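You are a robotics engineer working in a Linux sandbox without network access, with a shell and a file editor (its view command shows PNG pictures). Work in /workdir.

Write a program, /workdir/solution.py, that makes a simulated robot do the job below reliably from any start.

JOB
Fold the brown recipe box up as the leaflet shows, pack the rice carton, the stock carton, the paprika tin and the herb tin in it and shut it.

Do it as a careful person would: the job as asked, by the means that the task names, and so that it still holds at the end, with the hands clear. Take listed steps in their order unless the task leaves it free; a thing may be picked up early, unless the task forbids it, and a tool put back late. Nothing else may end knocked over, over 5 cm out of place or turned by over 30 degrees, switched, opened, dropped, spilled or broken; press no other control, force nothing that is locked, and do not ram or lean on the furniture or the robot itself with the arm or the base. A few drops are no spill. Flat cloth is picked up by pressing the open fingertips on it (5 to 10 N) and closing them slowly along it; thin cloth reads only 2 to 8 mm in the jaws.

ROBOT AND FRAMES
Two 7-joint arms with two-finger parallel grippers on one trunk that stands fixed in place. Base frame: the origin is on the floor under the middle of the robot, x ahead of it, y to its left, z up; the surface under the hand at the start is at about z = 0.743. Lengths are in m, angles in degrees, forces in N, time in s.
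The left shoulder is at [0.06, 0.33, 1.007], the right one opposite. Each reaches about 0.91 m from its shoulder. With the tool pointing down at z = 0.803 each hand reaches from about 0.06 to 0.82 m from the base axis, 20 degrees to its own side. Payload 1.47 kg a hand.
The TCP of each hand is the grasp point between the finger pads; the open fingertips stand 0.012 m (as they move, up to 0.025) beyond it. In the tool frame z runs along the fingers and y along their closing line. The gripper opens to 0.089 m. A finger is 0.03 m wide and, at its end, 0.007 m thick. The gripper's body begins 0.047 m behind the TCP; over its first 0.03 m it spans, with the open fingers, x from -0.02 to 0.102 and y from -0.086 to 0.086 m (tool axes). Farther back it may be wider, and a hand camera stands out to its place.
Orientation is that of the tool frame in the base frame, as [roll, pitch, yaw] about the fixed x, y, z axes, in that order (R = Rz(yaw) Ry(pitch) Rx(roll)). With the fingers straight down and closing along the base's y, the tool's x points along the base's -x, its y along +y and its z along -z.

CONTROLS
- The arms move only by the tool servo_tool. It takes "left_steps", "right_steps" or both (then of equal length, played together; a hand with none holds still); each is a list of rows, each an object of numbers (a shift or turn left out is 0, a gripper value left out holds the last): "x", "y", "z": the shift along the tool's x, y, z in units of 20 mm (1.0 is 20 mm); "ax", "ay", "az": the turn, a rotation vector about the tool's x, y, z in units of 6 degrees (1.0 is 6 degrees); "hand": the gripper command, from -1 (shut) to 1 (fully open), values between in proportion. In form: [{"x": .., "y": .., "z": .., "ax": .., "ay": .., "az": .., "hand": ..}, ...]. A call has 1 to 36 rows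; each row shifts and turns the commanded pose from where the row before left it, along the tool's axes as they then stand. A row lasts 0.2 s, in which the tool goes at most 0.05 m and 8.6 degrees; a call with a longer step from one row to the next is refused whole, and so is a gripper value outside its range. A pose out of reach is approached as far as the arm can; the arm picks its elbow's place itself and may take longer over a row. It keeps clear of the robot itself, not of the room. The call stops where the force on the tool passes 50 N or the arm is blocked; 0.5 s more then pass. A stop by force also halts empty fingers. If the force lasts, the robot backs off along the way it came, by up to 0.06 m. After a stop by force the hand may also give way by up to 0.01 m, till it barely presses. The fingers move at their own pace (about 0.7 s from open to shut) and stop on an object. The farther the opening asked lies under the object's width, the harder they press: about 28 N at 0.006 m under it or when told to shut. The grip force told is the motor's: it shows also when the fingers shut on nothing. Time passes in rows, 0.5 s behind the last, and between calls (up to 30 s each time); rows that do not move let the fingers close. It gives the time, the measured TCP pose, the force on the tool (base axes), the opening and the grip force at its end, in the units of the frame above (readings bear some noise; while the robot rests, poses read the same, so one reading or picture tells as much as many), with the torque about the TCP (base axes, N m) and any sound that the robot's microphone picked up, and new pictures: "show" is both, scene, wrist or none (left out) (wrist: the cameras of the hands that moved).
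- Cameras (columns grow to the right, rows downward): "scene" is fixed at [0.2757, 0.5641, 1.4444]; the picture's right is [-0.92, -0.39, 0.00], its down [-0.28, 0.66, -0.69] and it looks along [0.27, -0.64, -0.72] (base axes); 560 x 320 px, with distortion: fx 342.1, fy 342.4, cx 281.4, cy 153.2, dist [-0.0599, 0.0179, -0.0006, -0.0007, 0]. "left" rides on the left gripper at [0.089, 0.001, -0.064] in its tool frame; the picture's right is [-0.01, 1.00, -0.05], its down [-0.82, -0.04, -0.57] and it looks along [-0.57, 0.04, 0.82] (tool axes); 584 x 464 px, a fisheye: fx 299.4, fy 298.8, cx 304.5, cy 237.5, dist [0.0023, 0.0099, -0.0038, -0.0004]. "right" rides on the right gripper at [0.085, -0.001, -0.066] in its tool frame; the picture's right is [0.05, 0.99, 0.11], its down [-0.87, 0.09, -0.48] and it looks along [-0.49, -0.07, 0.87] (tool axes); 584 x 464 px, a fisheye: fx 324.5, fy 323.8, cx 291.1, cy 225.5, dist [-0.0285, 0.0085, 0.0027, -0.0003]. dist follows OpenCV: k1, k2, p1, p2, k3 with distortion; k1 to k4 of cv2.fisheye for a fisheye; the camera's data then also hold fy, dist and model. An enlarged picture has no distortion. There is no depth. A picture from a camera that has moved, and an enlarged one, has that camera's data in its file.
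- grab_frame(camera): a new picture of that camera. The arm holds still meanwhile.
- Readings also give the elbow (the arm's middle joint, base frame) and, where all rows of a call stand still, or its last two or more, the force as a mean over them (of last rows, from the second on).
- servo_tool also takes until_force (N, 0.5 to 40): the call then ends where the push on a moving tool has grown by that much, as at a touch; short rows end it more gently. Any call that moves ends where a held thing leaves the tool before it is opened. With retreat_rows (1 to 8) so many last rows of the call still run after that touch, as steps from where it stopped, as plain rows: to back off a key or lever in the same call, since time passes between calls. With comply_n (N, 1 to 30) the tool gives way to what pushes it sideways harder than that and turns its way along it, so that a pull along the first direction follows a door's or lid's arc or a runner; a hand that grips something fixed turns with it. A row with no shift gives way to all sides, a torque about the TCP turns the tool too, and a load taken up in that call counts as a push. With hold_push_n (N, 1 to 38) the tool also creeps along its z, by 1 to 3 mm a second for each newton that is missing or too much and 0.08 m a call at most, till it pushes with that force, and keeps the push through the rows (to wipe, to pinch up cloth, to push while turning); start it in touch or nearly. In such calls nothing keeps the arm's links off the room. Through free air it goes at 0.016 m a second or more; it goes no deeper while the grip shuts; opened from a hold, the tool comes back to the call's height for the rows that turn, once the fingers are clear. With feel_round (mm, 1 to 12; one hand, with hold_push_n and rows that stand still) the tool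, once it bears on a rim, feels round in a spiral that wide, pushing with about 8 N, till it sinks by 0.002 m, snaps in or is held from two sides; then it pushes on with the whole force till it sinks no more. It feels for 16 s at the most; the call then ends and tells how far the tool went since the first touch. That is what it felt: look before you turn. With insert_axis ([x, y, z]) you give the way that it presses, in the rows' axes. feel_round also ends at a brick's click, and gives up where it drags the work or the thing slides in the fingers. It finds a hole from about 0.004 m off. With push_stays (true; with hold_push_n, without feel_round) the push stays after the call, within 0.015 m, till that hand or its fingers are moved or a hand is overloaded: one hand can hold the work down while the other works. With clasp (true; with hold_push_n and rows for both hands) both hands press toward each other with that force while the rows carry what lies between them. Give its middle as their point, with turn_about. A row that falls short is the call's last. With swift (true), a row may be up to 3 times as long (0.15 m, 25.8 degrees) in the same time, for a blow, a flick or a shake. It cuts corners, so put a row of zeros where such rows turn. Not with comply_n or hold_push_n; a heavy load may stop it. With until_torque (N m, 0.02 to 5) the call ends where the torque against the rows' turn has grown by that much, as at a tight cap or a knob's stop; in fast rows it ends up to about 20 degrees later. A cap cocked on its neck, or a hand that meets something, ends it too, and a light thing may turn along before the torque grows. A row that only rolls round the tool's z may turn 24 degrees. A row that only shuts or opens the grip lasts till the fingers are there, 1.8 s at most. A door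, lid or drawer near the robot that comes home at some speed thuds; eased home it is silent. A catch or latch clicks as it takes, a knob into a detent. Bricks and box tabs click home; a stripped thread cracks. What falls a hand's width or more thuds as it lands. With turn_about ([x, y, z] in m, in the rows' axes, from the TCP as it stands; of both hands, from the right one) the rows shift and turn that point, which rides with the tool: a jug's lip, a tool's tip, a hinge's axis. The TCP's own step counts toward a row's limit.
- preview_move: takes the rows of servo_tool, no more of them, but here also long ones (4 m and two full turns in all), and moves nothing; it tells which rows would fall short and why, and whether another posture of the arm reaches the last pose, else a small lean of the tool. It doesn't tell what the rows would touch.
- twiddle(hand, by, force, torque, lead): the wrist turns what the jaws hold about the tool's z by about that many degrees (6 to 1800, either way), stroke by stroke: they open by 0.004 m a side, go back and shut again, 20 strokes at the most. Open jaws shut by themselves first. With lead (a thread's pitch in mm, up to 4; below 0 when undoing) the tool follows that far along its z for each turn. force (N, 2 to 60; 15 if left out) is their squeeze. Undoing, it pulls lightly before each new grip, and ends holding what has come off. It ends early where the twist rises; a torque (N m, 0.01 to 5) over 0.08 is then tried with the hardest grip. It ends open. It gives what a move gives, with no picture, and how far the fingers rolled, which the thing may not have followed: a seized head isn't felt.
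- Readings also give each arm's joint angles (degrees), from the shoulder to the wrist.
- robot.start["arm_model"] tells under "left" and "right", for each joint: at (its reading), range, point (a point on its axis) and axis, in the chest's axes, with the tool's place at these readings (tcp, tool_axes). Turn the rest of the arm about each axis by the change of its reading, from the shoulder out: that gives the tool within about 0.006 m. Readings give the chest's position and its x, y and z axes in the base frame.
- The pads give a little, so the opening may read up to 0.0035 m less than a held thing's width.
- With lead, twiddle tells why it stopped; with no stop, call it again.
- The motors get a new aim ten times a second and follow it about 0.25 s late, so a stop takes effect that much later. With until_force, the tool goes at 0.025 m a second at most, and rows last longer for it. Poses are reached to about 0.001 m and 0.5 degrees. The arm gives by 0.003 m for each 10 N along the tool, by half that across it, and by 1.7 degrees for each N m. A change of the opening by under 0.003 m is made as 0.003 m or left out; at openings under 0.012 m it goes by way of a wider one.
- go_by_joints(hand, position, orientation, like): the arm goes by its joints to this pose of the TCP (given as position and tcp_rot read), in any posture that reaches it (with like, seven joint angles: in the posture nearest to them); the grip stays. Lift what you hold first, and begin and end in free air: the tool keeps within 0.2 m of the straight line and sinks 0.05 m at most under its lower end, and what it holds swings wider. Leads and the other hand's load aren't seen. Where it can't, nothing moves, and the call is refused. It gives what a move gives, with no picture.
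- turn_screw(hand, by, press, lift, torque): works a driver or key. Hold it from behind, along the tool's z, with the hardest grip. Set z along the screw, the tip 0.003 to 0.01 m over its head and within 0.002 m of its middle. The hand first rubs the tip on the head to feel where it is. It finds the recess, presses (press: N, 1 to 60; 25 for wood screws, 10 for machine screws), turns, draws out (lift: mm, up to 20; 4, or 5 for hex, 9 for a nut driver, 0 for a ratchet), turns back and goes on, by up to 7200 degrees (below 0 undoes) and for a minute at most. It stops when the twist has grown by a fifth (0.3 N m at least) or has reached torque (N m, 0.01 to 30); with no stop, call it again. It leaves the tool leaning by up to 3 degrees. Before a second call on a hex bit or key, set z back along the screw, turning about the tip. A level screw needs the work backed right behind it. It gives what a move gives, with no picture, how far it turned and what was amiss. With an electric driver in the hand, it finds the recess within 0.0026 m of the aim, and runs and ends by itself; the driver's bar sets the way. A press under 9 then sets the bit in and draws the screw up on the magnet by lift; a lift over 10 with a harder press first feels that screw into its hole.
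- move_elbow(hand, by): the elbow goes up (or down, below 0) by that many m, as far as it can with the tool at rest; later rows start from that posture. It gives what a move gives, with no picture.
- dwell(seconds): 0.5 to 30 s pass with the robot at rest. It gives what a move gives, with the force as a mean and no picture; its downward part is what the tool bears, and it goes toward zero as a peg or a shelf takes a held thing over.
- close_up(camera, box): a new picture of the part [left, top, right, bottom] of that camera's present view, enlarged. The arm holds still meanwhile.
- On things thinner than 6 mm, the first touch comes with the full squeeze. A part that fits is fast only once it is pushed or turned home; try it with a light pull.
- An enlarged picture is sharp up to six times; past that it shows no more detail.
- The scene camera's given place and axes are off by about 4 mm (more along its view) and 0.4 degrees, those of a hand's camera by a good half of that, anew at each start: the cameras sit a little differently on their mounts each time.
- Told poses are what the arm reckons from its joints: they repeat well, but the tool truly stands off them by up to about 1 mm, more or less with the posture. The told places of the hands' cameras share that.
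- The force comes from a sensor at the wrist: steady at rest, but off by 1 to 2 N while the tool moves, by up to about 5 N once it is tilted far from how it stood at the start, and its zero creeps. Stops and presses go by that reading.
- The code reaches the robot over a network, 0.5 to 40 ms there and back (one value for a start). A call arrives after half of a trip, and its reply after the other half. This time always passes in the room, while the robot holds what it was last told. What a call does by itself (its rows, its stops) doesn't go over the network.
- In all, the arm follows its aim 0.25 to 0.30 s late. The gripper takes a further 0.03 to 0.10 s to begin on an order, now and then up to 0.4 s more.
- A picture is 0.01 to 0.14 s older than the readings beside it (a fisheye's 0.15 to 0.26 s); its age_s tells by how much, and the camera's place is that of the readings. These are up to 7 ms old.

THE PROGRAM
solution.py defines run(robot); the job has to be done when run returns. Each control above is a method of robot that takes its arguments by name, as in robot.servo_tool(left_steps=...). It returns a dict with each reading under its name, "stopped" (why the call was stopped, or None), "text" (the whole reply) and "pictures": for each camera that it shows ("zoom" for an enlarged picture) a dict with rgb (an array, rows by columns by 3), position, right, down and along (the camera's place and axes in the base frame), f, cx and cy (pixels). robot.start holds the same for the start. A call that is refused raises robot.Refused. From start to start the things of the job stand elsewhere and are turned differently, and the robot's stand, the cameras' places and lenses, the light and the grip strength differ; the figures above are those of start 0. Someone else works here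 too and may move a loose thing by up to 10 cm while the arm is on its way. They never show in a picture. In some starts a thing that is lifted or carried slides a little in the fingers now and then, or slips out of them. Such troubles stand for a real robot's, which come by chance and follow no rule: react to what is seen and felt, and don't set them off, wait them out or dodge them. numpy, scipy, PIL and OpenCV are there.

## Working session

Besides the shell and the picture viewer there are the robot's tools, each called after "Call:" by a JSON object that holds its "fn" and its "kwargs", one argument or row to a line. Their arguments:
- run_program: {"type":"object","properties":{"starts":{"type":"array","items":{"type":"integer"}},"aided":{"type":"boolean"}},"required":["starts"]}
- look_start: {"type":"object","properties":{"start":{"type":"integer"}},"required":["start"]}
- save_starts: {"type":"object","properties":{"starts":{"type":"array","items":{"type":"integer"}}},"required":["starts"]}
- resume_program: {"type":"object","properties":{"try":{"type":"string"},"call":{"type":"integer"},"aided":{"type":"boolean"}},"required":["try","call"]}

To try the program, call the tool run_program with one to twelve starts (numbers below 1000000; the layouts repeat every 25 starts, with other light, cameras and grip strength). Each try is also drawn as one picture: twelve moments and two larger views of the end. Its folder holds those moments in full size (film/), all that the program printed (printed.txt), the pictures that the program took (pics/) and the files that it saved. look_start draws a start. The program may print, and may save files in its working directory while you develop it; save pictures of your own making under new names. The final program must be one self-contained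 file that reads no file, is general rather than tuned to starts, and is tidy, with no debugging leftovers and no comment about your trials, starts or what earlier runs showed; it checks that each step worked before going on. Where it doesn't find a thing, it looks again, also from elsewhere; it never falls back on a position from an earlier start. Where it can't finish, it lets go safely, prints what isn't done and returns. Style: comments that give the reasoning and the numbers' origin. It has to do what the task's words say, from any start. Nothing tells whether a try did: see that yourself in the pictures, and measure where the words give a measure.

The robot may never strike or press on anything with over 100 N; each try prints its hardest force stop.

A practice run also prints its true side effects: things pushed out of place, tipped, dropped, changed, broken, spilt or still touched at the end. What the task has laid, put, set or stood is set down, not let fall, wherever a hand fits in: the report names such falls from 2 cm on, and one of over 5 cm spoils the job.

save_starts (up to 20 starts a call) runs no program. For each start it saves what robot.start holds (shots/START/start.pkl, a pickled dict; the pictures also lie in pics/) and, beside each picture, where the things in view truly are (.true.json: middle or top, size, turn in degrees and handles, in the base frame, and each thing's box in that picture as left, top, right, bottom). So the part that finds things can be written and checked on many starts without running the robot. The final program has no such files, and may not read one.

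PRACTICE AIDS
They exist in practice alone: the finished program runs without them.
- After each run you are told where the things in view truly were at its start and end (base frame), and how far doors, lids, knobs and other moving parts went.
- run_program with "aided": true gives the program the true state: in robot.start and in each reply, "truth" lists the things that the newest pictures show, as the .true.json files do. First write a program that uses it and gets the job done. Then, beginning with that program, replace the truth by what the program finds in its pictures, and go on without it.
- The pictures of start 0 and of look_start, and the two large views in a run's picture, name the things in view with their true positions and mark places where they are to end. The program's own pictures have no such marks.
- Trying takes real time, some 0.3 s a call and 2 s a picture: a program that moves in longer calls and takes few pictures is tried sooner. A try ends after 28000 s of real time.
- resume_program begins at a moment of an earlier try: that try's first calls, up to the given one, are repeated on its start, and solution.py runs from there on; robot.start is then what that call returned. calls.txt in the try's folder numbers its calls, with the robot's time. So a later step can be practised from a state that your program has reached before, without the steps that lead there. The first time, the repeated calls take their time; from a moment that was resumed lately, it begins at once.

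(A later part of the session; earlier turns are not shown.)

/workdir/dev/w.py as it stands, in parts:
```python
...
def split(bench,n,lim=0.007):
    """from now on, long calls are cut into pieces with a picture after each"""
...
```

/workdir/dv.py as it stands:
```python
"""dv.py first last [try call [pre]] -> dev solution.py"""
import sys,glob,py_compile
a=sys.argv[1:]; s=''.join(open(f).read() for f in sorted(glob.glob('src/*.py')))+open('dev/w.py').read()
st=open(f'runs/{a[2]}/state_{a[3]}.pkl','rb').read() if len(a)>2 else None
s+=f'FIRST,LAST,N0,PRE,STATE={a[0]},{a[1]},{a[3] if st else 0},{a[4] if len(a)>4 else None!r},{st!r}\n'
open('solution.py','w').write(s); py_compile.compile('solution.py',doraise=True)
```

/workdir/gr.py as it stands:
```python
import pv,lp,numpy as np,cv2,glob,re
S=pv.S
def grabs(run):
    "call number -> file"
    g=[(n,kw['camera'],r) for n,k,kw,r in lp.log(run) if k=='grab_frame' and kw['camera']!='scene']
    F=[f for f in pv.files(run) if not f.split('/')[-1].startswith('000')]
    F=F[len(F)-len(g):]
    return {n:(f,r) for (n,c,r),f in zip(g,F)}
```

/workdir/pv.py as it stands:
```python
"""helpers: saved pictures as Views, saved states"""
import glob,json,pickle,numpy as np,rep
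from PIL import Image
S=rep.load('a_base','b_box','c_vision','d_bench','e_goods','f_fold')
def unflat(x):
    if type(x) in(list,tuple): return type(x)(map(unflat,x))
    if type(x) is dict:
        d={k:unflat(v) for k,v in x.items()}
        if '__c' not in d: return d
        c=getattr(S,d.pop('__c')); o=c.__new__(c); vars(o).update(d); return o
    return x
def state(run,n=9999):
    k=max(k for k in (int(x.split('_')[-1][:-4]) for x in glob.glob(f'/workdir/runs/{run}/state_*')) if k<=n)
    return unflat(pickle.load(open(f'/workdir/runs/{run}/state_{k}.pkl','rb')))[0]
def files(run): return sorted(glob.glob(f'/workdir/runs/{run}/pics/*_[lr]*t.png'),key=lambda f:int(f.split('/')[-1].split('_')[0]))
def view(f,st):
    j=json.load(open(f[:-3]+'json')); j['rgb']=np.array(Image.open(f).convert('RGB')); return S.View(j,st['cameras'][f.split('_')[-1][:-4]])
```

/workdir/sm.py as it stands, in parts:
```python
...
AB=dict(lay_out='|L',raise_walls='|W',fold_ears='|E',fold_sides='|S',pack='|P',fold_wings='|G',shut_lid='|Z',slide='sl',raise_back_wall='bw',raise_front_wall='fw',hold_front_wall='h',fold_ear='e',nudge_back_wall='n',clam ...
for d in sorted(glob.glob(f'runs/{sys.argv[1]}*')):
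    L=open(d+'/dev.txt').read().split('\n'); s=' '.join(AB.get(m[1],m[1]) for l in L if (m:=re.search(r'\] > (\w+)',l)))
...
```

View /workdir/v/a.png

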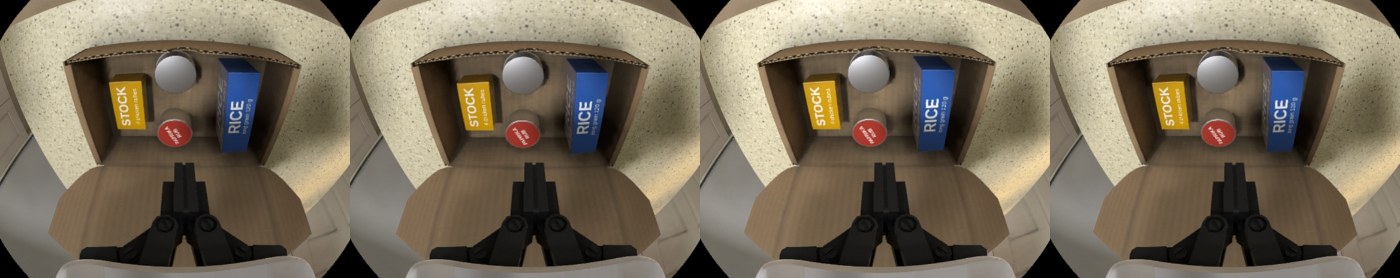

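```bash
cd /workdir && python lp.py 079_start304 365 373 l; python - <<'E'
import gr
G=gr.grabs('079_start304')
for n in G:
    for t in G[n][1].get('truth') or []:
        if t['name']=='rice carton' and 360<n<392: print(n,t['centre'],t['yaw'])
E
python dv.py 9 8 078_start304 317 "
g=Grasp('right',0.015,10,0.005); A=bench.arms
over=g.pose(berth(bench,'herb tin')[0],A.aim['right'].opening).moved(UP*(bench.box.height+0.015)+bench.box.way('right',-0.01,0.01,0))
try:
    A.move('right',over); A.wait(3)
except Trouble as e: print(e)
print(holding(A,'right')); A.carrier=None
print(look_inside(bench,'right',['herb tin'],True))
"
```

```text
[223.9 137.8  57.8] [481.2  45.2 745.1] 6.7
366 740s 5r |L -396.3 9.1 45.8 w71.3 g0 F 0.3 0.1 -0.2  
367 741s 1r |L -396.7 9.1 19.9 w71.3 g0 F 0.4 0.2 -0.3  
368 743s 1r |L -396.7 8.9 14.7 w46.1 g0 F 0.3 0.1 -0.3  
369 743s 1r |L -396.8 8.8 14.3 w43.2 g0 F 0.4 0.1 -0.2  
370 745s 1r |L -396.8 8.8 14.0 w40.0 g0 F 0.3 0.2 -0.2  
371 746s 1r |L -396.8 8.8 19.7 w71.3 g0 F 0.3 0.1 -0.3  
372 747s 2r |L -396.1 8.5 79.8 w71.3 g0 F 0.3 0.3 -0.4  
373 752s 22r |L -292.2 -47.3 196.0 w0.0 g17 F 0.4 0.2 -0.3  
365 [0.444, 0.44, 0.761] -78.0
375 [0.422, 0.348, 0.761] -79.0
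376 [0.422, 0.348, 0.761] -79.0
379 [0.422, 0.348, 0.761] -79.0
380 [0.422, 0.348, 0.761] -79.0
383 [0.422, 0.348, 0.761] -79.0
384 [0.422, 0.348, 0.761] -79.0
386 [0.422, 0.348, 0.761] -79.0
387 [0.422, 0.348, 0.761] -79.0
391 [0.422, 0.348, 0.761] -79.0
```

Call:
{"fn": "resume_program", "kwargs": {
  "try": "078_start304",
  "call": 317,
  "aided": true
}}

```text
start 304: the program ran to its end; ended at 647 s after 4 calls; force stops 0; side effects: none; picture: runs/080_start304/film.png
truly, at the start (base frame, m): brown recipe box middle [0.508, 0.13, 0.746], turned -99.0 degrees; rice carton middle [0.444, 0.44, 0.761], turned -78.0 degrees; brown recipe box inside top [0.512, 0.129, 0.748], turned -99.0 degrees; stock carton middle [0.474, -0.183, 0.758], turned -54.0 degrees; paprika tin middle [0.63, 0.41, 0.759], turned -109.0 degrees; herb tin middle [0.706, -0.094, 0.759], turned -107.0 degrees; brown recipe box left inner wall middle [0.54, 0.332, 0.746], turned to 0.0 degrees (shut 90.0, open 0.0); brown recipe box left wall top middle [0.535, 0.301, 0.746], turned to 0.0 degrees (shut 90.0, open 0.0); brown recipe box left outer wall middle [0.53, 0.269, 0.746], turned to 0.0 degrees (shut 90.0, open 0.0); brown recipe box left front ear middle [0.435, 0.282, 0.746], turned to -0.0 degrees (shut 90.0, open 0.0); brown recipe box left back ear middle [0.625, 0.252, 0.746], turned to 0.0 degrees (shut 90.0, open 0.0); brown recipe box right front ear middle [0.391, 0.008, 0.746], turned to -0.0 degrees (shut 90.0, open 0.0); brown recipe box right inner wall middle [0.476, -0.072, 0.746], turned to 0.0 degrees (shut 90.0, open 0.0); brown recipe box right wall top middle [0.481, -0.041, 0.746], turned to 0.0 degrees (shut 90.0, open 0.0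); brown recipe box right outer wall middle [0.486, -0.009, 0.746], turned to 0.0 degrees (shut 90.0, open 0.0); brown recipe box front wall middle [0.412, 0.145, 0.746], turned to 0.0 degrees (shut 90.0, open 0.0)
truly, at the end (base frame, m): brown recipe box middle [0.482, 0.043, 0.746], turned -83.0 degrees; rice carton middle [0.444, 0.44, 0.761], turned -78.0 degrees; brown recipe box inside top [0.486, 0.044, 0.748], turned -83.0 degrees; stock carton middle [0.491, -0.019, 0.761], turned 96.0 degrees; paprika tin middle [0.523, 0.04, 0.762], turned -144.0 degrees; herb tin middle [0.468, -0.047, 0.795], turned -42.0 degrees; brown recipe box lid middle [0.553, 0.052, 0.871], turned to -1.5 degrees (shut 90.0, open 0.0); brown recipe box tuck flap middle [0.557, 0.053, 0.964], turned to -0.3 degrees (shut 90.0, open 0.0); brown recipe box front wall middle [0.413, 0.035, 0.775], turned to 89.3 degrees (shut 90.0, open 0.0); brown recipe box back wall middle [0.55, 0.052, 0.776], turned to 89.2 degrees (shut 90.0, open 0.0); brown recipe box left wall top middle [0.469, 0.151, 0.804], turned to 93.2 degrees (shut 90.0, open 0.0); brown recipe box right wall top middle [0.495, -0.064, 0.804], turned to 91.8 degrees (shut 90.0, open 0.0); brown recipe box left lid wing middle [0.539, 0.173, 0.873], turned to -0.8 degrees (shut 90.0, open 0.0); brown recipe box right lid wing middle [0.568, -0.068, 0.873], turned to 0.0 degrees (shut 90.0, open 0.0); brown recipe box left inner wall middle [0.469, 0.147, 0.775], turned to 86.1 degrees (shut 90.0, open 0.0); brown recipe box right inner wall middle [0.494, -0.06, 0.776], turned to 87.5 degrees (shut 90.0, open 0.0)
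truly, parts that move: brown recipe box left inner wall turns from 90 (shut) to 0 (open) degrees: 0 at the start, 0 to 108.6 on the way, 86.1 at the end; brown recipe box left wall top turns from 90 (shut) to 0 (open) degrees: 0 at the start, 0 to 98.5 on the way, 93.2 at the end; brown recipe box left outer wall turns from 90 (shut) to 0 (open) degrees: 0 at the start, 0 to 90.5 on the way, 89.5 at the end; brown recipe box left front ear turns from 90 (shut) to 0 (open) degrees: -0 at the start, -0 to 163.8 on the way, 89.6 at the end; brown recipe box left back ear turns from 90 (shut) to 0 (open) degrees: 0 at the start, -0.2 to 148.4 on the way, 89.6 at the end; brown recipe box right front ear turns from 90 (shut) to 0 (open) degrees: -0 at the start, -0 to 166 on the way, 89.6 at the end; brown recipe box right inner wall turns from 90 (shut) to 0 (open) degrees: 0 at the start, 0 to 108.1 on the way, 87.5 at the end; brown recipe box right wall top turns from 90 (shut) to 0 (open) degrees: 0 at the start, 0 to 98.5 on the way, 91.8 at the end
stopped in row 5 (right hand): the held thing left the tool; the commanded pose is now the measured one
False
['herb tin']
The box is folded, packed and shut.
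```

```bash
cd /workdir && grep -v "#\|  fit" runs/080_start304/dev.txt | cut -c1-190 | sed 's/array//g' | head -5; python - <<'E'
import pv,cv2,numpy as np
F=pv.files('080_start304')[-1:]
cv2.imwrite('v/a.png',np.hstack([cv2.imread(f)[40:340] for f in F]))
E
grep -h -A8 "left the tool" runs/056_start219/dev.txt | grep -v "  fit" | cut -c1-170 | tail -8
```

```text
[318 646s] > look_inside right True
[320 647s]   item herb tin tilt 80 z 47 None err None
[320 647s]   item herb tin tilt 80 z 47 (([478.9, -37.2]), ([44.4, 44.4, 28.2])) err (([10.9,  9.8]), 0, ([-0.6, -0.6,  0.2]))
[321 647s] end {'lid': -2, 'tuck': 0, 'front': 89, 'back': 89, 'left top': 93, 'right top': 92, 'left lid wing': -1, 'right lid wing': 0, 'left inner': 86, 'right inner': 88}
[220 460s] > look_inside right
[223 462s]   item stock carton None err None
[223 462s]   item stock carton (array([ 478.7, -172.5]), array([65.8, 37.7, 29.6])) err (array([-2.3,  2.5]), -1, array([-0.2,  0.7,  2.6]))
[224 464s] > pick stock carton
[227 470s]   item stock carton None err None
[227 470s]   item stock carton (array([ 481.8, -175.1]), array([65.8, 37.7, 29.6])) err (array([ 0.8, -0.1]), 4, array([-0.2,  0.7,  2.6]))
[228 472s] > pick stock carton
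[230 476s]   item stock carton (array([ 480.1, -173.8]), array([65.8, 37.7, 29.6])) err (array([-0.9,  1.2]), 1, array([-0.2,  0.7,  2.6]))
```

View /workdir/v/a.png

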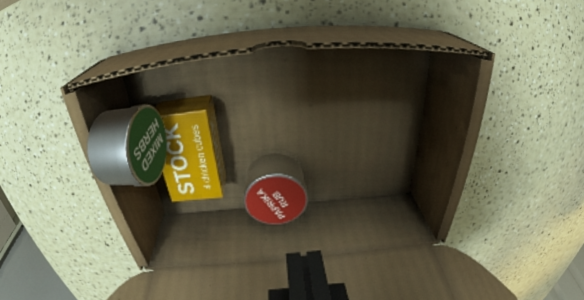

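```bash
cd /workdir && python - <<'E'
s=open('dv.py').read().replace("if len(a)>2 else None\n","if len(a)>2 and a[2]!='-' else None\n"); open('dv.py','w').write(s)
E
python dv.py 0 14 - - "slips(bench,-0.06,0.02)" && echo ok
```

```text
ok
```

Call:
{"fn": "run_program", "kwargs": {
  "starts": [310,311,312,313,314,315],
  "aided": true
}}

```text
start 310: the program ran to its end; ended at 876 s after 442 calls; force stops 0; side effects: gift rice was dropped, not set down; gift stock was dropped, not set down; gift herbs was dropped, not set down; rice carton was let fall 8 cm into its place; stock carton was let fall 8 cm into its place; herb tin was let fall 6 cm into its place; picture: runs/081_start310/film.png
truly, at the start (base frame, m): brown recipe box middle [0.531, 0.068, 0.745], turned -86.0 degrees; rice carton middle [0.547, 0.368, 0.76], turned -101.0 degrees; brown recipe box inside top [0.535, 0.069, 0.747], turned -86.0 degrees; stock carton middle [0.545, -0.247, 0.758], turned -93.0 degrees; paprika tin middle [0.702, 0.361, 0.759], turned -104.0 degrees; herb tin middle [0.736, -0.183, 0.759], turned -104.0 degrees; brown recipe box right front ear middle [0.438, -0.079, 0.745], turned to -0.0 degrees (shut 90.0, open 0.0); brown recipe box left front ear middle [0.416, 0.2, 0.745], turned to -0.0 degrees (shut 90.0, open 0.0); brown recipe box right wall top middle [0.545, -0.111, 0.745], turned to 0.0 degrees (shut 90.0, open 0.0); brown recipe box right inner wall middle [0.547, -0.146, 0.745], turned to 0.0 degrees (shut 90.0, open 0.0); brown recipe box right outer wall middle [0.542, -0.075, 0.745], turned to 0.0 degrees (shut 90.0, open 0.0); brown recipe box left wall top middle [0.517, 0.248, 0.745], turned to 0.0 degrees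 (shut 90.0, open 0.0); brown recipe box left inner wall middle [0.514, 0.283, 0.745], turned to 0.0 degrees (shut 90.0, open 0.0); brown recipe box left outer wall middle [0.52, 0.212, 0.745], turned to 0.0 degrees (shut 90.0, open 0.0); brown recipe box front wall middle [0.426, 0.06, 0.745], turned to 0.0 degrees (shut 90.0, open 0.0); brown recipe box right back ear middle [0.645, -0.063, 0.745], turned to 0.0 degrees (shut 90.0, open 0.0)
truly, at the end (base frame, m): brown recipe box left wall top middle [0.508, 0.136, 0.811], turned to 92.2 degrees (shut 90.0, open 0.0); brown recipe box right wall top middle [0.51, -0.079, 0.811], turned to 92.7 degrees (shut 90.0, open 0.0); brown recipe box left lid wing middle [0.508, 0.127, 0.784], turned to 92.2 degrees (shut 90.0, open 0.0); brown recipe box right lid wing middle [0.51, -0.069, 0.784], turned to 94.6 degrees (shut 90.0, open 0.0); brown recipe box left outer wall middle [0.508, 0.139, 0.778], turned to 89.6 degrees (shut 90.0, open 0.0); brown recipe box right outer wall middle [0.51, -0.083, 0.778], turned to 89.6 degrees (shut 90.0, open 0.0); brown recipe box left inner wall middle [0.508, 0.132, 0.778], turned to 87.2 degrees (shut 90.0, open 0.0); brown recipe box right inner wall middle [0.51, -0.075, 0.778], turned to 86.7 degrees (shut 90.0, open 0.0); brown recipe box lid middle [0.51, 0.028, 0.809], turned to 91.5 degrees (shut 90.0, open 0.0); brown recipe box front wall middle [0.436, 0.027, 0.778], turned to 89.6 degrees (shut 90.0, open 0.0); brown recipe box tuck flap middle [0.44, 0.027, 0.777], turned to 88.1 degrees (shut 90.0, open 0.0); brown recipe box back wall middle [0.582, 0.029, 0.778], turned to 90.4 degrees (shut 90.0, open 0.0)
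truly, parts that move: brown recipe box right front ear turns from 90 (shut) to 0 (open) degrees: -0 at the start, -0 to 162 on the way, 89.6 at the end; brown recipe box left front ear turns from 90 (shut) to 0 (open) degrees: -0 at the start, -0 to 162.6 on the way, 89.6 at the end; brown recipe box right wall top turns from 90 (shut) to 0 (open) degrees: 0 at the start, 0 to 98.3 on the way, 92.7 at the end; brown recipe box right inner wall turns from 90 (shut) to 0 (open) degrees: 0 at the start, 0 to 108.9 on the way, 86.7 at the end; brown recipe box right outer wall turns from 90 (shut) to 0 (open) degrees: 0 at the start, -0.2 to 90.4 on the way, 89.6 at the end; brown recipe box left wall top turns from 90 (shut) to 0 (open) degrees: 0 at the start, 0 to 98.3 on the way, 92.2 at the end; brown recipe box left inner wall turns from 90 (shut) to 0 (open) degrees: 0 at the start, 0 to 108.5 on the way, 87.2 at the end; brown recipe box left outer wall turns from 90 (shut) to 0 (open) degrees: 0 at the start, 0 to 90.4 on the way, 89.6 at the end
The box is folded, packed and shut.

start 311: the program ran to its end; ended at 1103 s after 565 calls; force stops 1, the hardest at 59 N; side effects: gift stock was dropped, not set down; gift herbs was dropped, not set down; stock carton was let fall 7 cm into its place; herb tin was let fall 7 cm into its place; picture: runs/081_start311/film.png
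truly, at the start (base frame, m): brown recipe box middle [0.524, 0.016, 0.734], turned -93.0 degrees; rice carton middle [0.585, 0.325, 0.748], turned -95.0 degrees; brown recipe box inside top [0.528, 0.016, 0.736], turned -93.0 degrees; stock carton middle [0.486, -0.289, 0.746], turned -99.0 degrees; paprika tin middle [0.685, -0.207, 0.747], turned -81.0 degrees; herb tin middle [0.741, 0.231, 0.747], turned -119.0 degrees; brown recipe box right inner wall middle [0.511, -0.2, 0.734], turned to 0.0 degrees (shut 90.0, open 0.0); brown recipe box right wall top middle [0.513, -0.164, 0.734], turned to 0.0 degrees (shut 90.0, open 0.0); brown recipe box right outer wall middle [0.515, -0.127, 0.734], turned to 0.0 degrees (shut 90.0, open 0.0); brown recipe box right back ear middle [0.62, -0.129, 0.734], turned to 0.0 degrees (shut 90.0, open 0.0); brown recipe box left inner wall middle [0.537, 0.232, 0.734], turned to 0.0 degrees (shut 90.0, open 0.0); brown recipe box left wall top middle [0.535, 0.196, 0.734], turned to 0.0 degrees (shut 90.0, open 0.0); brown recipe box right front ear middle [0.41, -0.116, 0.734], turned to 0.0 degrees (shut 90.0, open 0.0); brown recipe box left front ear middle [0.427, 0.161, 0.734], turned to -0.0 degrees (shut 90.0, open 0.0); brown recipe box left outer wall middle [0.532, 0.159, 0.734], turned to 0.0 degrees (shut 90.0, open 0.0); brown recipe box right lid wing middle [0.73, -0.12, 0.734], turned to 0.0 degrees (shut 90.0, open 0.0)
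truly, at the end (base frame, m): brown recipe box middle [0.529, -0.057, 0.734], turned -110.0 degrees; rice carton middle [0.547, -0.016, 0.751], turned 70.0 degrees; brown recipe box inside top [0.533, -0.059, 0.736], turned -110.0 degrees; stock carton middle [0.503, -0.115, 0.749], turned -111.0 degrees; paprika tin middle [0.565, -0.081, 0.75], turned -88.0 degrees; herb tin middle [0.521, 0.037, 0.758], turned 163.0 degrees; brown recipe box tuck flap middle [0.5, -0.046, 0.932], turned to 37.4 degrees (shut 90.0, open 0.0); brown recipe box right lid wing middle [0.507, -0.152, 0.85], turned to 92.5 degrees (shut 90.0, open 0.0); brown recipe box left lid wing middle [0.575, 0.03, 0.85], turned to 91.0 degrees (shut 90.0, open 0.0); brown recipe box lid middle [0.562, -0.069, 0.862], turned to 33.0 degrees (shut 90.0, open 0.0); brown recipe box right wall top middle [0.492, -0.157, 0.801], turned to 92.3 degrees (shut 90.0, open 0.0); brown recipe box left wall top middle [0.566, 0.043, 0.801], turned to 92.7 degrees (shut 90.0, open 0.0); brown recipe box right outer wall middle [0.491, -0.16, 0.768], turned to 89.6 degrees (shut 90.0, open 0.0); brown recipe box right inner wall middle [0.493, -0.153, 0.768], turned to 87.1 degrees (shut 90.0, open 0.0); brown recipe box left outer wall middle [0.567, 0.046, 0.768], turned to 89.6 degrees (shut 90.0, open 0.0); brown recipe box left inner wall middle [0.565, 0.039, 0.768], turned to 86.7 degrees (shut 90.0, open 0.0)
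truly, parts that move: brown recipe box right inner wall turns from 90 (shut) to 0 (open) degrees: 0 at the start, 0 to 108.2 on the way, 87.1 at the end; brown recipe box right wall top turns from 90 (shut) to 0 (open) degrees: 0 at the start, 0 to 98.4 on the way, 92.3 at the end; brown recipe box right outer wall turns from 90 (shut) to 0 (open) degrees: 0 at the start, -0.2 to 90.4 on the way, 89.6 at the end; brown recipe box right back ear turns from 90 (shut) to 0 (open) degrees: 0 at the start, -0.1 to 144.5 on the way, 89.6 at the end; brown recipe box left inner wall turns from 90 (shut) to 0 (open) degrees: 0 at the start, 0 to 109.3 on the way, 86.7 at the end; brown recipe box left wall top turns from 90 (shut) to 0 (open) degrees: 0 at the start, 0 to 98.2 on the way, 92.7 at the end; brown recipe box right front ear turns from 90 (shut) to 0 (open) degrees: 0 at the start, 0 to 162.7 on the way, 89.6 at the end; brown recipe box left front ear turns from 90 (shut) to 0 (open) degrees: -0 at the start, -0 to 162.4 on the way, 89.6 at the end
Stopped: the tuck flap does not go in. Not done: shutting the lid.

start 312: the program ran to its end; ended at 992 s after 544 calls; force stops 0; side effects: gift rice was dropped, not set down; gift stock was dropped, not set down; rice carton was let fall 6 cm into its place; stock carton was let fall 7 cm into its place; picture: runs/081_start312/film.png
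truly, at the start (base frame, m): brown recipe box middle [0.565, 0.113, 0.739], turned 179.0 degrees; rice carton middle [0.49, 0.329, 0.753], turned -106.0 degrees; brown recipe box inside top [0.565, 0.109, 0.741], turned 179.0 degrees; stock carton middle [0.689, -0.267, 0.752], turned -142.0 degrees; paprika tin middle [0.432, -0.278, 0.752], turned -108.0 degrees; herb tin middle [0.66, 0.269, 0.752], turned -114.0 degrees; brown recipe box right lid wing middle [0.443, -0.088, 0.739], turned to 0.0 degrees (shut 90.0, open 0.0); brown recipe box right front ear middle [0.428, 0.216, 0.739], turned to -0.0 degrees (shut 90.0, open 0.0); brown recipe box tuck flap middle [0.559, -0.185, 0.739], turned to 0.0 degrees (shut 90.0, open 0.0); brown recipe box lid middle [0.561, -0.089, 0.739], turned to 0.0 degrees (shut 90.0, open 0.0); brown recipe box right wall top middle [0.395, 0.116, 0.739], turned to 0.0 degrees (shut 90.0, open 0.0); brown recipe box right inner wall middle [0.364, 0.117, 0.739], turned to -0.0 degrees (shut 90.0, open 0.0); brown recipe box right outer wall middle [0.427, 0.116, 0.739], turned to -0.0 degrees (shut 90.0, open 0.0); brown recipe box right back ear middle [0.425, 0.015, 0.739], turned to 0.0 degrees (shut 90.0, open 0.0); brown recipe box front wall middle [0.566, 0.215, 0.739], turned to 0.0 degrees (shut 90.0, open 0.0); brown recipe box back wall middle [0.563, 0.011, 0.739], turned to -0.0 degrees (shut 90.0, open 0.0)
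truly, at the end (base frame, m): brown recipe box left wall top middle [0.512, 0.132, 0.796], turned to 92.7 degrees (shut 90.0, open 0.0); brown recipe box right wall top middle [0.483, -0.077, 0.796], turned to 92.4 degrees (shut 90.0, open 0.0); brown recipe box left lid wing middle [0.511, 0.122, 0.773], turned to 95.2 degrees (shut 90.0, open 0.0); brown recipe box right lid wing middle [0.485, -0.068, 0.773], turned to 92.7 degrees (shut 90.0, open 0.0); brown recipe box left outer wall middle [0.513, 0.136, 0.768], turned to 89.5 degrees (shut 90.0, open 0.0); brown recipe box left inner wall middle [0.512, 0.129, 0.768], turned to 86.6 degrees (shut 90.0, open 0.0); brown recipe box right outer wall middle [0.483, -0.08, 0.768], turned to 89.5 degrees (shut 90.0, open 0.0); brown recipe box right inner wall middle [0.484, -0.073, 0.768], turned to 86.8 degrees (shut 90.0, open 0.0); brown recipe box front wall middle [0.425, 0.038, 0.768], turned to 89.2 degrees (shut 90.0, open 0.0); brown recipe box tuck flap middle [0.428, 0.037, 0.767], turned to 88.0 degrees (shut 90.0, open 0.0); brown recipe box lid middle [0.499, 0.028, 0.794], turned to 91.5 degrees (shut 90.0, open 0.0); brown recipe box back wall middle [0.57, 0.018, 0.768], turned to 90.4 degrees (shut 90.0, open 0.0)
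truly, parts that move: brown recipe box right lid wing turns from 90 (shut) to 0 (open) degrees: 0 at the start, -1.2 to 169.1 on the way, 92.7 at the end; brown recipe box right front ear turns from 90 (shut) to 0 (open) degrees: -0 at the start, -0 to 163.1 on the way, 89.6 at the end; brown recipe box tuck flap turns from 90 (shut) to 0 (open) degrees: 0 at the start, -1.1 to 100.2 on the way, 88 at the end; brown recipe box lid turns from 90 (shut) to 0 (open) degrees: 0 at the start, -2.1 to 91.5 on the way, 91.5 at the end; brown recipe box right wall top turns from 90 (shut) to 0 (open) degrees: 0 at the start, 0 to 98.3 on the way, 92.4 at the end; brown recipe box right inner wall turns from 90 (shut) to 0 (open) degrees: -0 at the start, -0 to 107.4 on the way, 86.8 at the end; brown recipe box right outer wall turns from 90 (shut) to 0 (open) degrees: -0 at the start, -0.1 to 90.5 on the way, 89.5 at the end; brown recipe box right back ear turns from 90 (shut) to 0 (open) degrees: 0 at the start, -0.4 to 146.8 on the way, 89.6 at the end
FAILED ('rice carton',) the rice carton could not be packed
The box is folded, packed and shut.

start 313: the program ran to its end; ended at 1018 s after 530 calls; force stops 0; side effects: gift rice was dropped, not set down; rice carton was let fall 6 cm into its place; picture: runs/081_start313/film.png
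truly, at the start (base frame, m): brown recipe box middle [0.5, 0.071, 0.746], turned -85.0 degrees; rice carton middle [0.554, -0.21, 0.758], turned -102.0 degrees; brown recipe box inside top [0.505, 0.071, 0.747], turned -85.0 degrees; stock carton middle [0.421, 0.398, 0.756], turned -101.0 degrees; paprika tin middle [0.663, 0.35, 0.758], turned -82.0 degrees; herb tin middle [0.679, -0.154, 0.758], turned -81.0 degrees; brown recipe box right front ear middle [0.413, -0.075, 0.746], turned to -0.0 degrees (shut 90.0, open 0.0); brown recipe box right inner wall middle [0.518, -0.138, 0.746], turned to 0.0 degrees (shut 90.0, open 0.0); brown recipe box right wall top middle [0.515, -0.104, 0.746], turned to 0.0 degrees (shut 90.0, open 0.0); brown recipe box right outer wall middle [0.512, -0.07, 0.746], turned to 0.0 degrees (shut 90.0, open 0.0); brown recipe box right back ear middle [0.611, -0.058, 0.746], turned to 0.0 degrees (shut 90.0, open 0.0); brown recipe box front wall middle [0.4, 0.063, 0.746], turned to 0.0 degrees (shut 90.0, open 0.0); brown recipe box left front ear middle [0.39, 0.2, 0.746], turned to -0.0 degrees (shut 90.0, open 0.0); brown recipe box left inner wall middle [0.483, 0.28, 0.746], turned to 0.0 degrees (shut 90.0, open 0.0); brown recipe box left wall top middle [0.486, 0.246, 0.746], turned to 0.0 degrees (shut 90.0, open 0.0); brown recipe box left outer wall middle [0.489, 0.212, 0.746], turned to 0.0 degrees (shut 90.0, open 0.0)
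truly, at the end (base frame, m): brown recipe box left wall top middle [0.458, 0.176, 0.807], turned to 93.0 degrees (shut 90.0, open 0.0); brown recipe box right wall top middle [0.472, -0.038, 0.808], turned to 90.8 degrees (shut 90.0, open 0.0); brown recipe box left lid wing middle [0.459, 0.166, 0.782], turned to 94.6 degrees (shut 90.0, open 0.0); brown recipe box right lid wing middle [0.472, -0.027, 0.782], turned to 94.9 degrees (shut 90.0, open 0.0); brown recipe box left outer wall middle [0.458, 0.179, 0.777], turned to 89.6 degrees (shut 90.0, open 0.0); brown recipe box left inner wall middle [0.459, 0.172, 0.777], turned to 86.3 degrees (shut 90.0, open 0.0); brown recipe box right outer wall middle [0.472, -0.041, 0.777], turned to 89.6 degrees (shut 90.0, open 0.0); brown recipe box right inner wall middle [0.472, -0.034, 0.777], turned to 88.5 degrees (shut 90.0, open 0.0); brown recipe box front wall middle [0.395, 0.065, 0.776], turned to 89.4 degrees (shut 90.0, open 0.0); brown recipe box lid middle [0.466, 0.069, 0.805], turned to 91.4 degrees (shut 90.0, open 0.0); brown recipe box tuck flap middle [0.399, 0.065, 0.775], turned to 88.1 degrees (shut 90.0, open 0.0); brown recipe box back wall middle [0.535, 0.074, 0.777], turned to 90.5 degrees (shut 90.0, open 0.0)
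truly, parts that move: brown recipe box right front ear turns from 90 (shut) to 0 (open) degrees: -0 at the start, -0 to 164.9 on the way, 89.6 at the end; brown recipe box right inner wall turns from 90 (shut) to 0 (open) degrees: 0 at the start, 0 to 107.8 on the way, 88.5 at the end; brown recipe box right wall top turns from 90 (shut) to 0 (open) degrees: 0 at the start, 0 to 98.6 on the way, 90.8 at the end; brown recipe box right outer wall turns from 90 (shut) to 0 (open) degrees: 0 at the start, 0 to 90.4 on the way, 89.6 at the end; brown recipe box right back ear turns from 90 (shut) to 0 (open) degrees: 0 at the start, -0.1 to 144.7 on the way, 89.6 at the end; brown recipe box front wall turns from 90 (shut) to 0 (open) degrees: 0 at the start, -4.8 to 125.3 on the way, 89.4 at the end; brown recipe box left front ear turns from 90 (shut) to 0 (open) degrees: -0 at the start, -0 to 165.2 on the way, 89.6 at the end; brown recipe box left inner wall turns from 90 (shut) to 0 (open) degrees: 0 at the start, 0 to 108.3 on the way, 86.3 at the end
The box is folded, packed and shut.

start 314: the program ran to its end; ended at 855 s after 437 calls; force stops 0; side effects: gift rice was dropped, not set down; gift stock was dropped, not set down; rice carton was let fall 8 cm into its place; stock carton was let fall 8 cm into its place; picture: runs/081_start314/film.png
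truly, at the start (base frame, m): brown recipe box middle [0.514, -0.025, 0.743], turned -67.0 degrees; rice carton middle [0.526, 0.333, 0.757], turned -97.0 degrees; brown recipe box inside top [0.518, -0.023, 0.745], turned -67.0 degrees; stock carton middle [0.481, -0.29, 0.755], turned -104.0 degrees; paprika tin middle [0.726, -0.27, 0.755], turned -106.0 degrees; herb tin middle [0.707, 0.247, 0.755], turned -124.0 degrees; brown recipe box left inner wall middle [0.433, 0.173, 0.743], turned to 0.0 degrees (shut 90.0, open 0.0); brown recipe box left wall top middle [0.446, 0.14, 0.743], turned to 0.0 degrees (shut 90.0, open 0.0); brown recipe box left outer wall middle [0.459, 0.108, 0.743], turned to 0.0 degrees (shut 90.0, open 0.0); brown recipe box left front ear middle [0.37, 0.065, 0.743], turned to -0.0 degrees (shut 90.0, open 0.0); brown recipe box left back ear middle [0.553, 0.141, 0.743], turned to 0.0 degrees (shut 90.0, open 0.0); brown recipe box right front ear middle [0.475, -0.19, 0.743], turned to -0.0 degrees (shut 90.0, open 0.0); brown recipe box front wall middle [0.422, -0.063, 0.743], turned to 0.0 degrees (shut 90.0, open 0.0); brown recipe box right outer wall middle [0.569, -0.157, 0.743], turned to 0.0 degrees (shut 90.0, open 0.0); brown recipe box right wall top middle [0.582, -0.189, 0.743], turned to 0.0 degrees (shut 90.0, open 0.0); brown recipe box right inner wall middle [0.596, -0.222, 0.743], turned to 0.0 degrees (shut 90.0, open 0.0)
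truly, at the end (base frame, m): brown recipe box left wall top middle [0.504, 0.092, 0.807], turned to 93.4 degrees (shut 90.0, open 0.0); brown recipe box right wall top middle [0.498, -0.123, 0.807], turned to 91.9 degrees (shut 90.0, open 0.0); brown recipe box left lid wing middle [0.504, 0.082, 0.781], turned to 94.6 degrees (shut 90.0, open 0.0); brown recipe box right lid wing middle [0.499, -0.114, 0.781], turned to 91.9 degrees (shut 90.0, open 0.0); brown recipe box left outer wall middle [0.504, 0.095, 0.775], turned to 89.6 degrees (shut 90.0, open 0.0); brown recipe box left inner wall middle [0.504, 0.088, 0.775], turned to 85.9 degrees (shut 90.0, open 0.0); brown recipe box right outer wall middle [0.498, -0.126, 0.775], turned to 89.6 degrees (shut 90.0, open 0.0); brown recipe box right inner wall middle [0.499, -0.119, 0.775], turned to 87.4 degrees (shut 90.0, open 0.0); brown recipe box front wall middle [0.433, -0.014, 0.775], turned to 89.6 degrees (shut 90.0, open 0.0); brown recipe box lid middle [0.502, -0.015, 0.805], turned to 91.5 degrees (shut 90.0, open 0.0); brown recipe box tuck flap middle [0.436, -0.014, 0.774], turned to 88.1 degrees (shut 90.0, open 0.0); brown recipe box back wall middle [0.57, -0.017, 0.775], turned to 90.5 degrees (shut 90.0, open 0.0)
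truly, parts that move: brown recipe box left inner wall turns from 90 (shut) to 0 (open) degrees: 0 at the start, 0 to 107 on the way, 85.9 at the end; brown recipe box left wall top turns from 90 (shut) to 0 (open) degrees: 0 at the start, 0 to 98.4 on the way, 93.4 at the end; brown recipe box left outer wall turns from 90 (shut) to 0 (open) degrees: 0 at the start, 0 to 90.4 on the way, 89.6 at the end; brown recipe box left front ear turns from 90 (shut) to 0 (open) degrees: -0 at the start, -0 to 164.8 on the way, 89.6 at the end; brown recipe box left back ear turns from 90 (shut) to 0 (open) degrees: 0 at the start, -0.1 to 148.1 on the way, 89.6 at the end; brown recipe box right front ear turns from 90 (shut) to 0 (open) degrees: -0 at the start, -0 to 164.6 on the way, 89.6 at the end; brown recipe box front wall turns from 90 (shut) to 0 (open) degrees: 0 at the start, -4.6 to 126.7 on the way, 89.6 at the end; brown recipe box right outer wall turns from 90 (shut) to 0 (open) degrees: 0 at the start, 0 to 90.4 on the way, 89.6 at the end
The box is folded, packed and shut.

start 315: the program ran to its end; ended at 1150 s after 593 calls; force stops 0; side effects: gift rice was dropped, not set down; gift stock was dropped, not set down; rice carton was let fall 7 cm into its place; stock carton was let fall 8 cm into its place; picture: runs/081_start315/film.png
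truly, at the start (base frame, m): brown recipe box middle [0.523, -0.069, 0.736], turned -113.0 degrees; rice carton middle [0.441, 0.246, 0.751], turned -85.0 degrees; brown recipe box inside top [0.527, -0.07, 0.738], turned -113.0 degrees; stock carton middle [0.509, -0.348, 0.748], turned -84.0 degrees; paprika tin middle [0.645, 0.244, 0.75], turned -62.0 degrees; herb tin middle [0.721, -0.285, 0.75], turned -75.0 degrees; brown recipe box right back ear middle [0.556, -0.233, 0.736], turned to 0.0 degrees (shut 90.0, open 0.0); brown recipe box right lid wing middle [0.649, -0.258, 0.736], turned to 0.0 degrees (shut 90.0, open 0.0); brown recipe box left front ear middle [0.49, 0.095, 0.736], turned to -0.0 degrees (shut 90.0, open 0.0); brown recipe box right wall top middle [0.453, -0.235, 0.736], turned to 0.0 degrees (shut 90.0, open 0.0); brown recipe box right outer wall middle [0.467, -0.203, 0.736], turned to 0.0 degrees (shut 90.0, open 0.0); brown recipe box right inner wall middle [0.439, -0.267, 0.736], turned to 0.0 degrees (shut 90.0, open 0.0); brown recipe box left inner wall middle [0.607, 0.129, 0.736], turned to 0.0 degrees (shut 90.0, open 0.0); brown recipe box left wall top middle [0.593, 0.097, 0.736], turned to 0.0 degrees (shut 90.0, open 0.0); brown recipe box left outer wall middle [0.58, 0.065, 0.736], turned to 0.0 degrees (shut 90.0, open 0.0); brown recipe box back wall middle [0.611, -0.106, 0.736], turned to -0.0 degrees (shut 90.0, open 0.0)
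truly, at the end (base frame, m): brown recipe box middle [0.52, -0.076, 0.736], turned -101.0 degrees; rice carton middle [0.528, -0.01, 0.754], turned 86.0 degrees; brown recipe box inside top [0.524, -0.077, 0.738], turned -101.0 degrees; stock carton middle [0.508, -0.156, 0.751], turned 79.0 degrees; paprika tin middle [0.553, -0.087, 0.753], turned 126.0 degrees; herb tin middle [0.488, -0.076, 0.753], turned 16.0 degrees; brown recipe box tuck flap middle [0.483, -0.069, 0.902], turned to 46.3 degrees (shut 90.0, open 0.0); brown recipe box right lid wing middle [0.508, -0.176, 0.836], turned to 92.5 degrees (shut 90.0, open 0.0); brown recipe box left lid wing middle [0.545, 0.021, 0.836], turned to 92.6 degrees (shut 90.0, open 0.0); brown recipe box right wall top middle [0.5, -0.184, 0.8], turned to 91.4 degrees (shut 90.0, open 0.0); brown recipe box lid middle [0.546, -0.081, 0.849], turned to 37.3 degrees (shut 90.0, open 0.0); brown recipe box left wall top middle [0.54, 0.032, 0.8], turned to 91.4 degrees (shut 90.0, open 0.0); brown recipe box right outer wall middle [0.499, -0.188, 0.768], turned to 89.6 degrees (shut 90.0, open 0.0); brown recipe box right inner wall middle [0.501, -0.181, 0.768], turned to 87.9 degrees (shut 90.0, open 0.0); brown recipe box left outer wall middle [0.541, 0.035, 0.768], turned to 89.6 degrees (shut 90.0, open 0.0); brown recipe box front wall middle [0.458, -0.065, 0.768], turned to 90.4 degrees (shut 90.0, open 0.0)
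truly, parts that move: brown recipe box right back ear turns from 90 (shut) to 0 (open) degrees: 0 at the start, 0 to 144.1 on the way, 89.6 at the end; brown recipe box right lid wing turns from 90 (shut) to 0 (open) degrees: 0 at the start, 0 to 171 on the way, 92.5 at the end; brown recipe box left front ear turns from 90 (shut) to 0 (open) degrees: -0 at the start, -0 to 167.5 on the way, 89.6 at the end; brown recipe box right wall top turns from 90 (shut) to 0 (open) degrees: 0 at the start, 0 to 98.6 on the way, 91.4 at the end; brown recipe box right outer wall turns from 90 (shut) to 0 (open) degrees: 0 at the start, 0 to 90.4 on the way, 89.6 at the end; brown recipe box right inner wall turns from 90 (shut) to 0 (open) degrees: 0 at the start, 0 to 108.2 on the way, 87.9 at the end; brown recipe box left inner wall turns from 90 (shut) to 0 (open) degrees: 0 at the start, 0 to 109.2 on the way, 88 at the end; brown recipe box left wall top turns from 90 (shut) to 0 (open) degrees: 0 at the start, 0 to 98.6 on the way, 91.4 at the end
Stopped: the tuck flap does not go in. Not done: shutting the lid.
```

```bash
cd /workdir && cat > dr.py <<'E'
"""dr.py prefix: the picture after each injected drop, and the last inside picture"""
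import pv,gr,numpy as np,cv2,re,glob,sys
rows=[]
for d in sorted(glob.glob(f'runs/{sys.argv[1]}*')):
    run=d[5:]; G=gr.grabs(run); L=open(d+'/dev.txt').read().split('\n')
    N=[(int(m[1]),m[2]) for l in L if (m:=re.match(r'\[(\d+) .*> (DROP.*|clear_front)',l))]
    t=[]
    for n,tag in N:
        k=min(x for x in G if x>n); im=cv2.resize(cv2.imread(G[k][0])[10:350],(310,180)); im=(255*(im/255)**.75).astype(np.uint8)
        cv2.putText(im,f'{run[-3:]} {k} {tag[5:9]}{tag[-3:]}',(4,14),0,.5,(0,255,255),1); t.append(im)
    rows.append(np.hstack((t+[t[0]*0]*5)[:5]))
cv2.imwrite('v/a.png',np.vstack(rows))
E
python - 081 < dr.py; for s in 311 315; do sed -n '/> clear_front/,$p' runs/081_start$s/dev.txt | sed 's/array//g' | grep -v "  fit" | cut -c1-150 | head -24; echo; done
```

```text
[427 829s] > clear_front
[427 829s] > look_inside left
[429 830s]   item stock carton tilt 180 z 12 (([506.1, -66.9]), ([75.7, 43.2, 27.2])) err (([ 1.1, -0.9]), 0, ([-0.3,  0.2,  1.2]))
[429 830s]   item paprika tin tilt 0 z 13 (([551.6, -14.3]), ([45.8, 45.8, 28.5])) err (([-0.4, -0.3]), 0, ([-0.2, -0.2,  0.5]))
[429 830s]   item herb tin tilt 88 z 21 (([473.3,  58.2]), ([47. , 47. , 28.6])) err (([  3.3, -26.8]), 0, ([1. , 1. , 0.6]))
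[429 830s]   item rice carton tilt 180 z 14 (([511.1,  42.2]), ([100.9,  49.9,  33.1])) err (([-0.9,  0.2]), -2, ([-0.1, -1.1,  3.1]))
[429 830s] > fold_wing right
[452 874s] > fold_wing left
[474 916s] > shut_lid
[477 923s] > tuck_in right
[504 982s] > tuck_in right
[530 1037s] > tuck_in right
[564 1103s] ! STOOD CLEAR <run_path>.Trouble: the tuck flap does not go in
[565 1103s] end {'tuck': 37, 'right lid wing': 92, 'left lid wing': 91, 'lid': 33, 'right top': 92, 'left top': 93, 'right outer': 90, 'right inner': 

[449 869s] > clear_front
[449 869s] > look_inside left
[452 871s]   item stock carton tilt 0 z 13 (([ 504.2, -105.5]), ([76.3, 42.5, 28.1])) err (([-1.8,  0.5]), -2, ([ 1.3, -0.5,  2.1]))
[452 871s]   item paprika tin tilt 180 z 15 None err None
[452 871s]   item paprika tin UP tilt 180 z 15 None err None
[452 871s]   item herb tin tilt 0 z 15 (([465.5, -36.9]), ([44.8, 44.8, 30.8])) err (([-1.5, -0.9]), 0, ([-0.2, -0.2,  0.8]))
[452 871s]   item rice carton tilt 0 z 16 (([486.2,  37.8]), ([97.5, 49.2, 34.2])) err (([-1.8, -0.2]), -1, ([0.5, 0.2, 2.2]))
[452 871s] > fold_wing right
[479 920s] > fold_wing left
[503 962s] > shut_lid
[506 969s] > tuck_in right
[531 1027s] > tuck_in right
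[558 1085s] > tuck_in right
[592 1150s] ! STOOD CLEAR <run_path>.Trouble: the tuck flap does not go in
[593 1150s] end {'tuck': 46, 'right lid wing': 92, 'left lid wing': 93, 'right top': 91, 'lid': 37, 'left top': 91, 'right outer': 90, 'right inner': 
```

View /workdir/v/a.png

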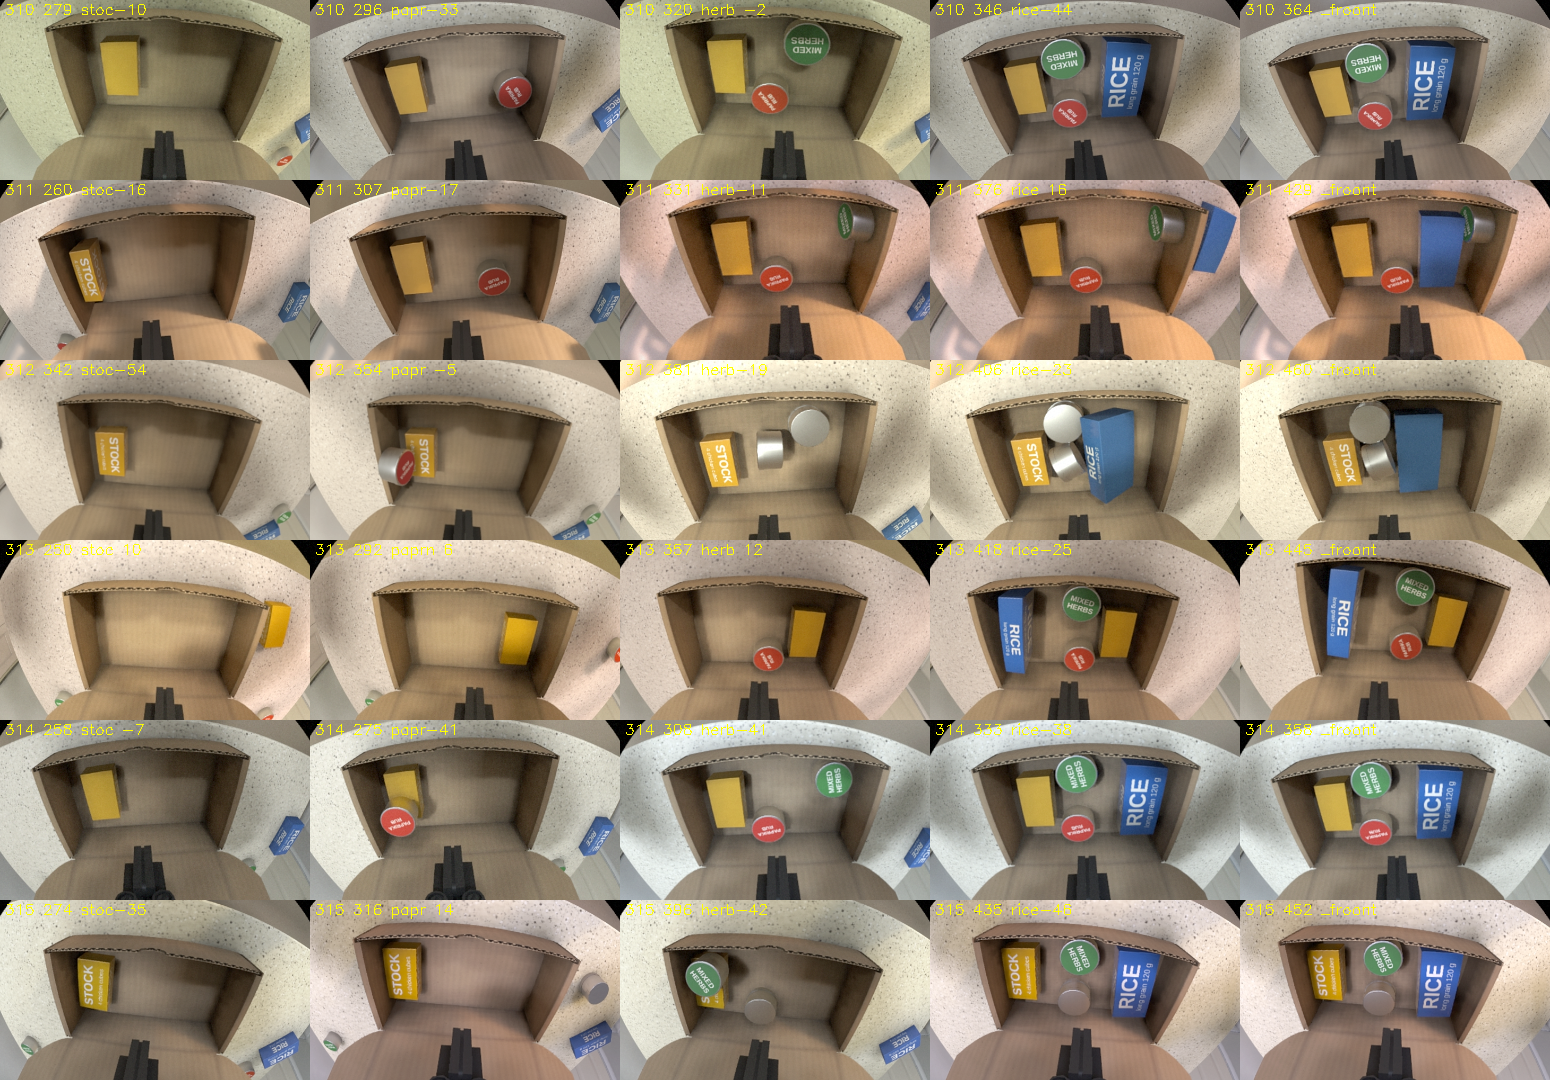

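```bash
cd /workdir && f(){ awk -v a=$2 -v b=$3 '{n=substr($1,2)+0} n>=a&&n<=b' runs/$1/dev.txt | sed 's/array//g; s/, (\[[ 0-9.,]*\])) err/ err/' | cut -c1-135; }; f 081_start315 268 302; python lp.py 081_start315 275 280 r; echo; f 081_start312 404 440 | head -30
```

```text
[269 556s]   fit 1 0.91 at [486.1 -29.5] 7.9 err (([0.1, 0.5]), -0.1, 0) back=89(-1) front=90(+2) rbe=90(+0) rfe=90(+0) ri=87(+3) ro=90
[269 556s]   fit 1 0.91 at [486.1 -29.5] 7.9 err (([0.1, 0.5]), -0.1, 0) back=89(-1) front=90(+2) rbe=90(+0) rfe=90(+0) ri=87(+3) ro=90
[270 557s] > DROP stock carton -35
[271 559s] > look_inside right
[274 561s]   item stock carton tilt 0 z 13 None err None
[274 561s]   item stock carton tilt 0 z 13 (([ 496.9, -104.1]) err (([ 0.9, -1.1]), 1, ([ 1.3, -0.5,  2.1]))
[274 561s] > drag right
[282 572s] > look_inside right
[285 574s]   item stock carton tilt 0 z 13 (([ 498.7, -100.8]) err (([ 0.7, -0.8]), 2, ([ 1.3, -0.5,  2.1]))
[285 574s] > drag right
[291 583s] > look_inside right
[293 585s]   item stock carton tilt 0 z 13 (([502.5, -94.2]) err (([ 2.5, -0.2]), 2, ([ 1.3, -0.5,  2.1]))
[293 585s] > drag right
[298 593s] > look_inside right
[300 594s]   item stock carton tilt 0 z 13 (([501.5, -90.6]) err (([1.5, 0.4]), 2, ([ 1.3, -0.5,  2.1]))
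[300 594s] > shove right
[227.2 126.7  63.8] [486.1 -29.5 735.4] 7.9
275 563s 6r |R 75.7 0.4 73.9 w0.0 g18 F 0.4 -0.7 -1.0  
276 566s 2r |R 75.8 0.8 31.4 w0.0 g18 F 0.6 -0.9 -0.1  stopped in row 2 (right hand): the force
277 567s 1r |R 75.6 0.8 31.3 w0.0 g16 F 0.8 -1.0 1.3  
278 567s 1r |R 75.6 0.8 31.2 w0.0 g16 F 1.3 -2.1 4.1  
279 568s 1r |R 75.6 0.8 31.2 w0.0 g16 F 1.2 -2.2 4.1  
280 569s 1r |R 75.6 0.8 31.3 w0.0 g16 F 1.1 -1.5 2.5  

[404 743s] > look_inside left
[406 745s]   item rice carton tilt 145 z 27 None err None
[406 745s]   item rice carton tilt 145 z 27 (([497.1,  60.8]) err (([2.1, 0.8]), -4, ([ 0.8, -0.7,  2.3]))
[406 745s] > drag left
[418 758s] ! STOOD CLEAR <run_path>.Mishap: the left hand found nothing to press on
[423 768s]   fit 2 0.93 at [491.  24.] -7.9 err (([-0., -0.]), 0.1, 0) lfe=90(+0) li=86(+4) lo=90(+0) lt=93(-3) rfe=90(+0) ri=87(+3) ro
[423 768s]   fit 2 0.93 at [490.9  24. ] -7.9 err (([-0.1, -0. ]), 0.1, 0) lfe=90(+0) li=86(+4) lo=90(+0) lt=93(-3) rfe=90(+0) ri=87(+3
[423 768s] > pack_item rice carton
[423 768s] > drag left
[430 786s] > drag left
[433 791s] > drag left
[436 796s] > drag left
[439 801s] > drag left
```

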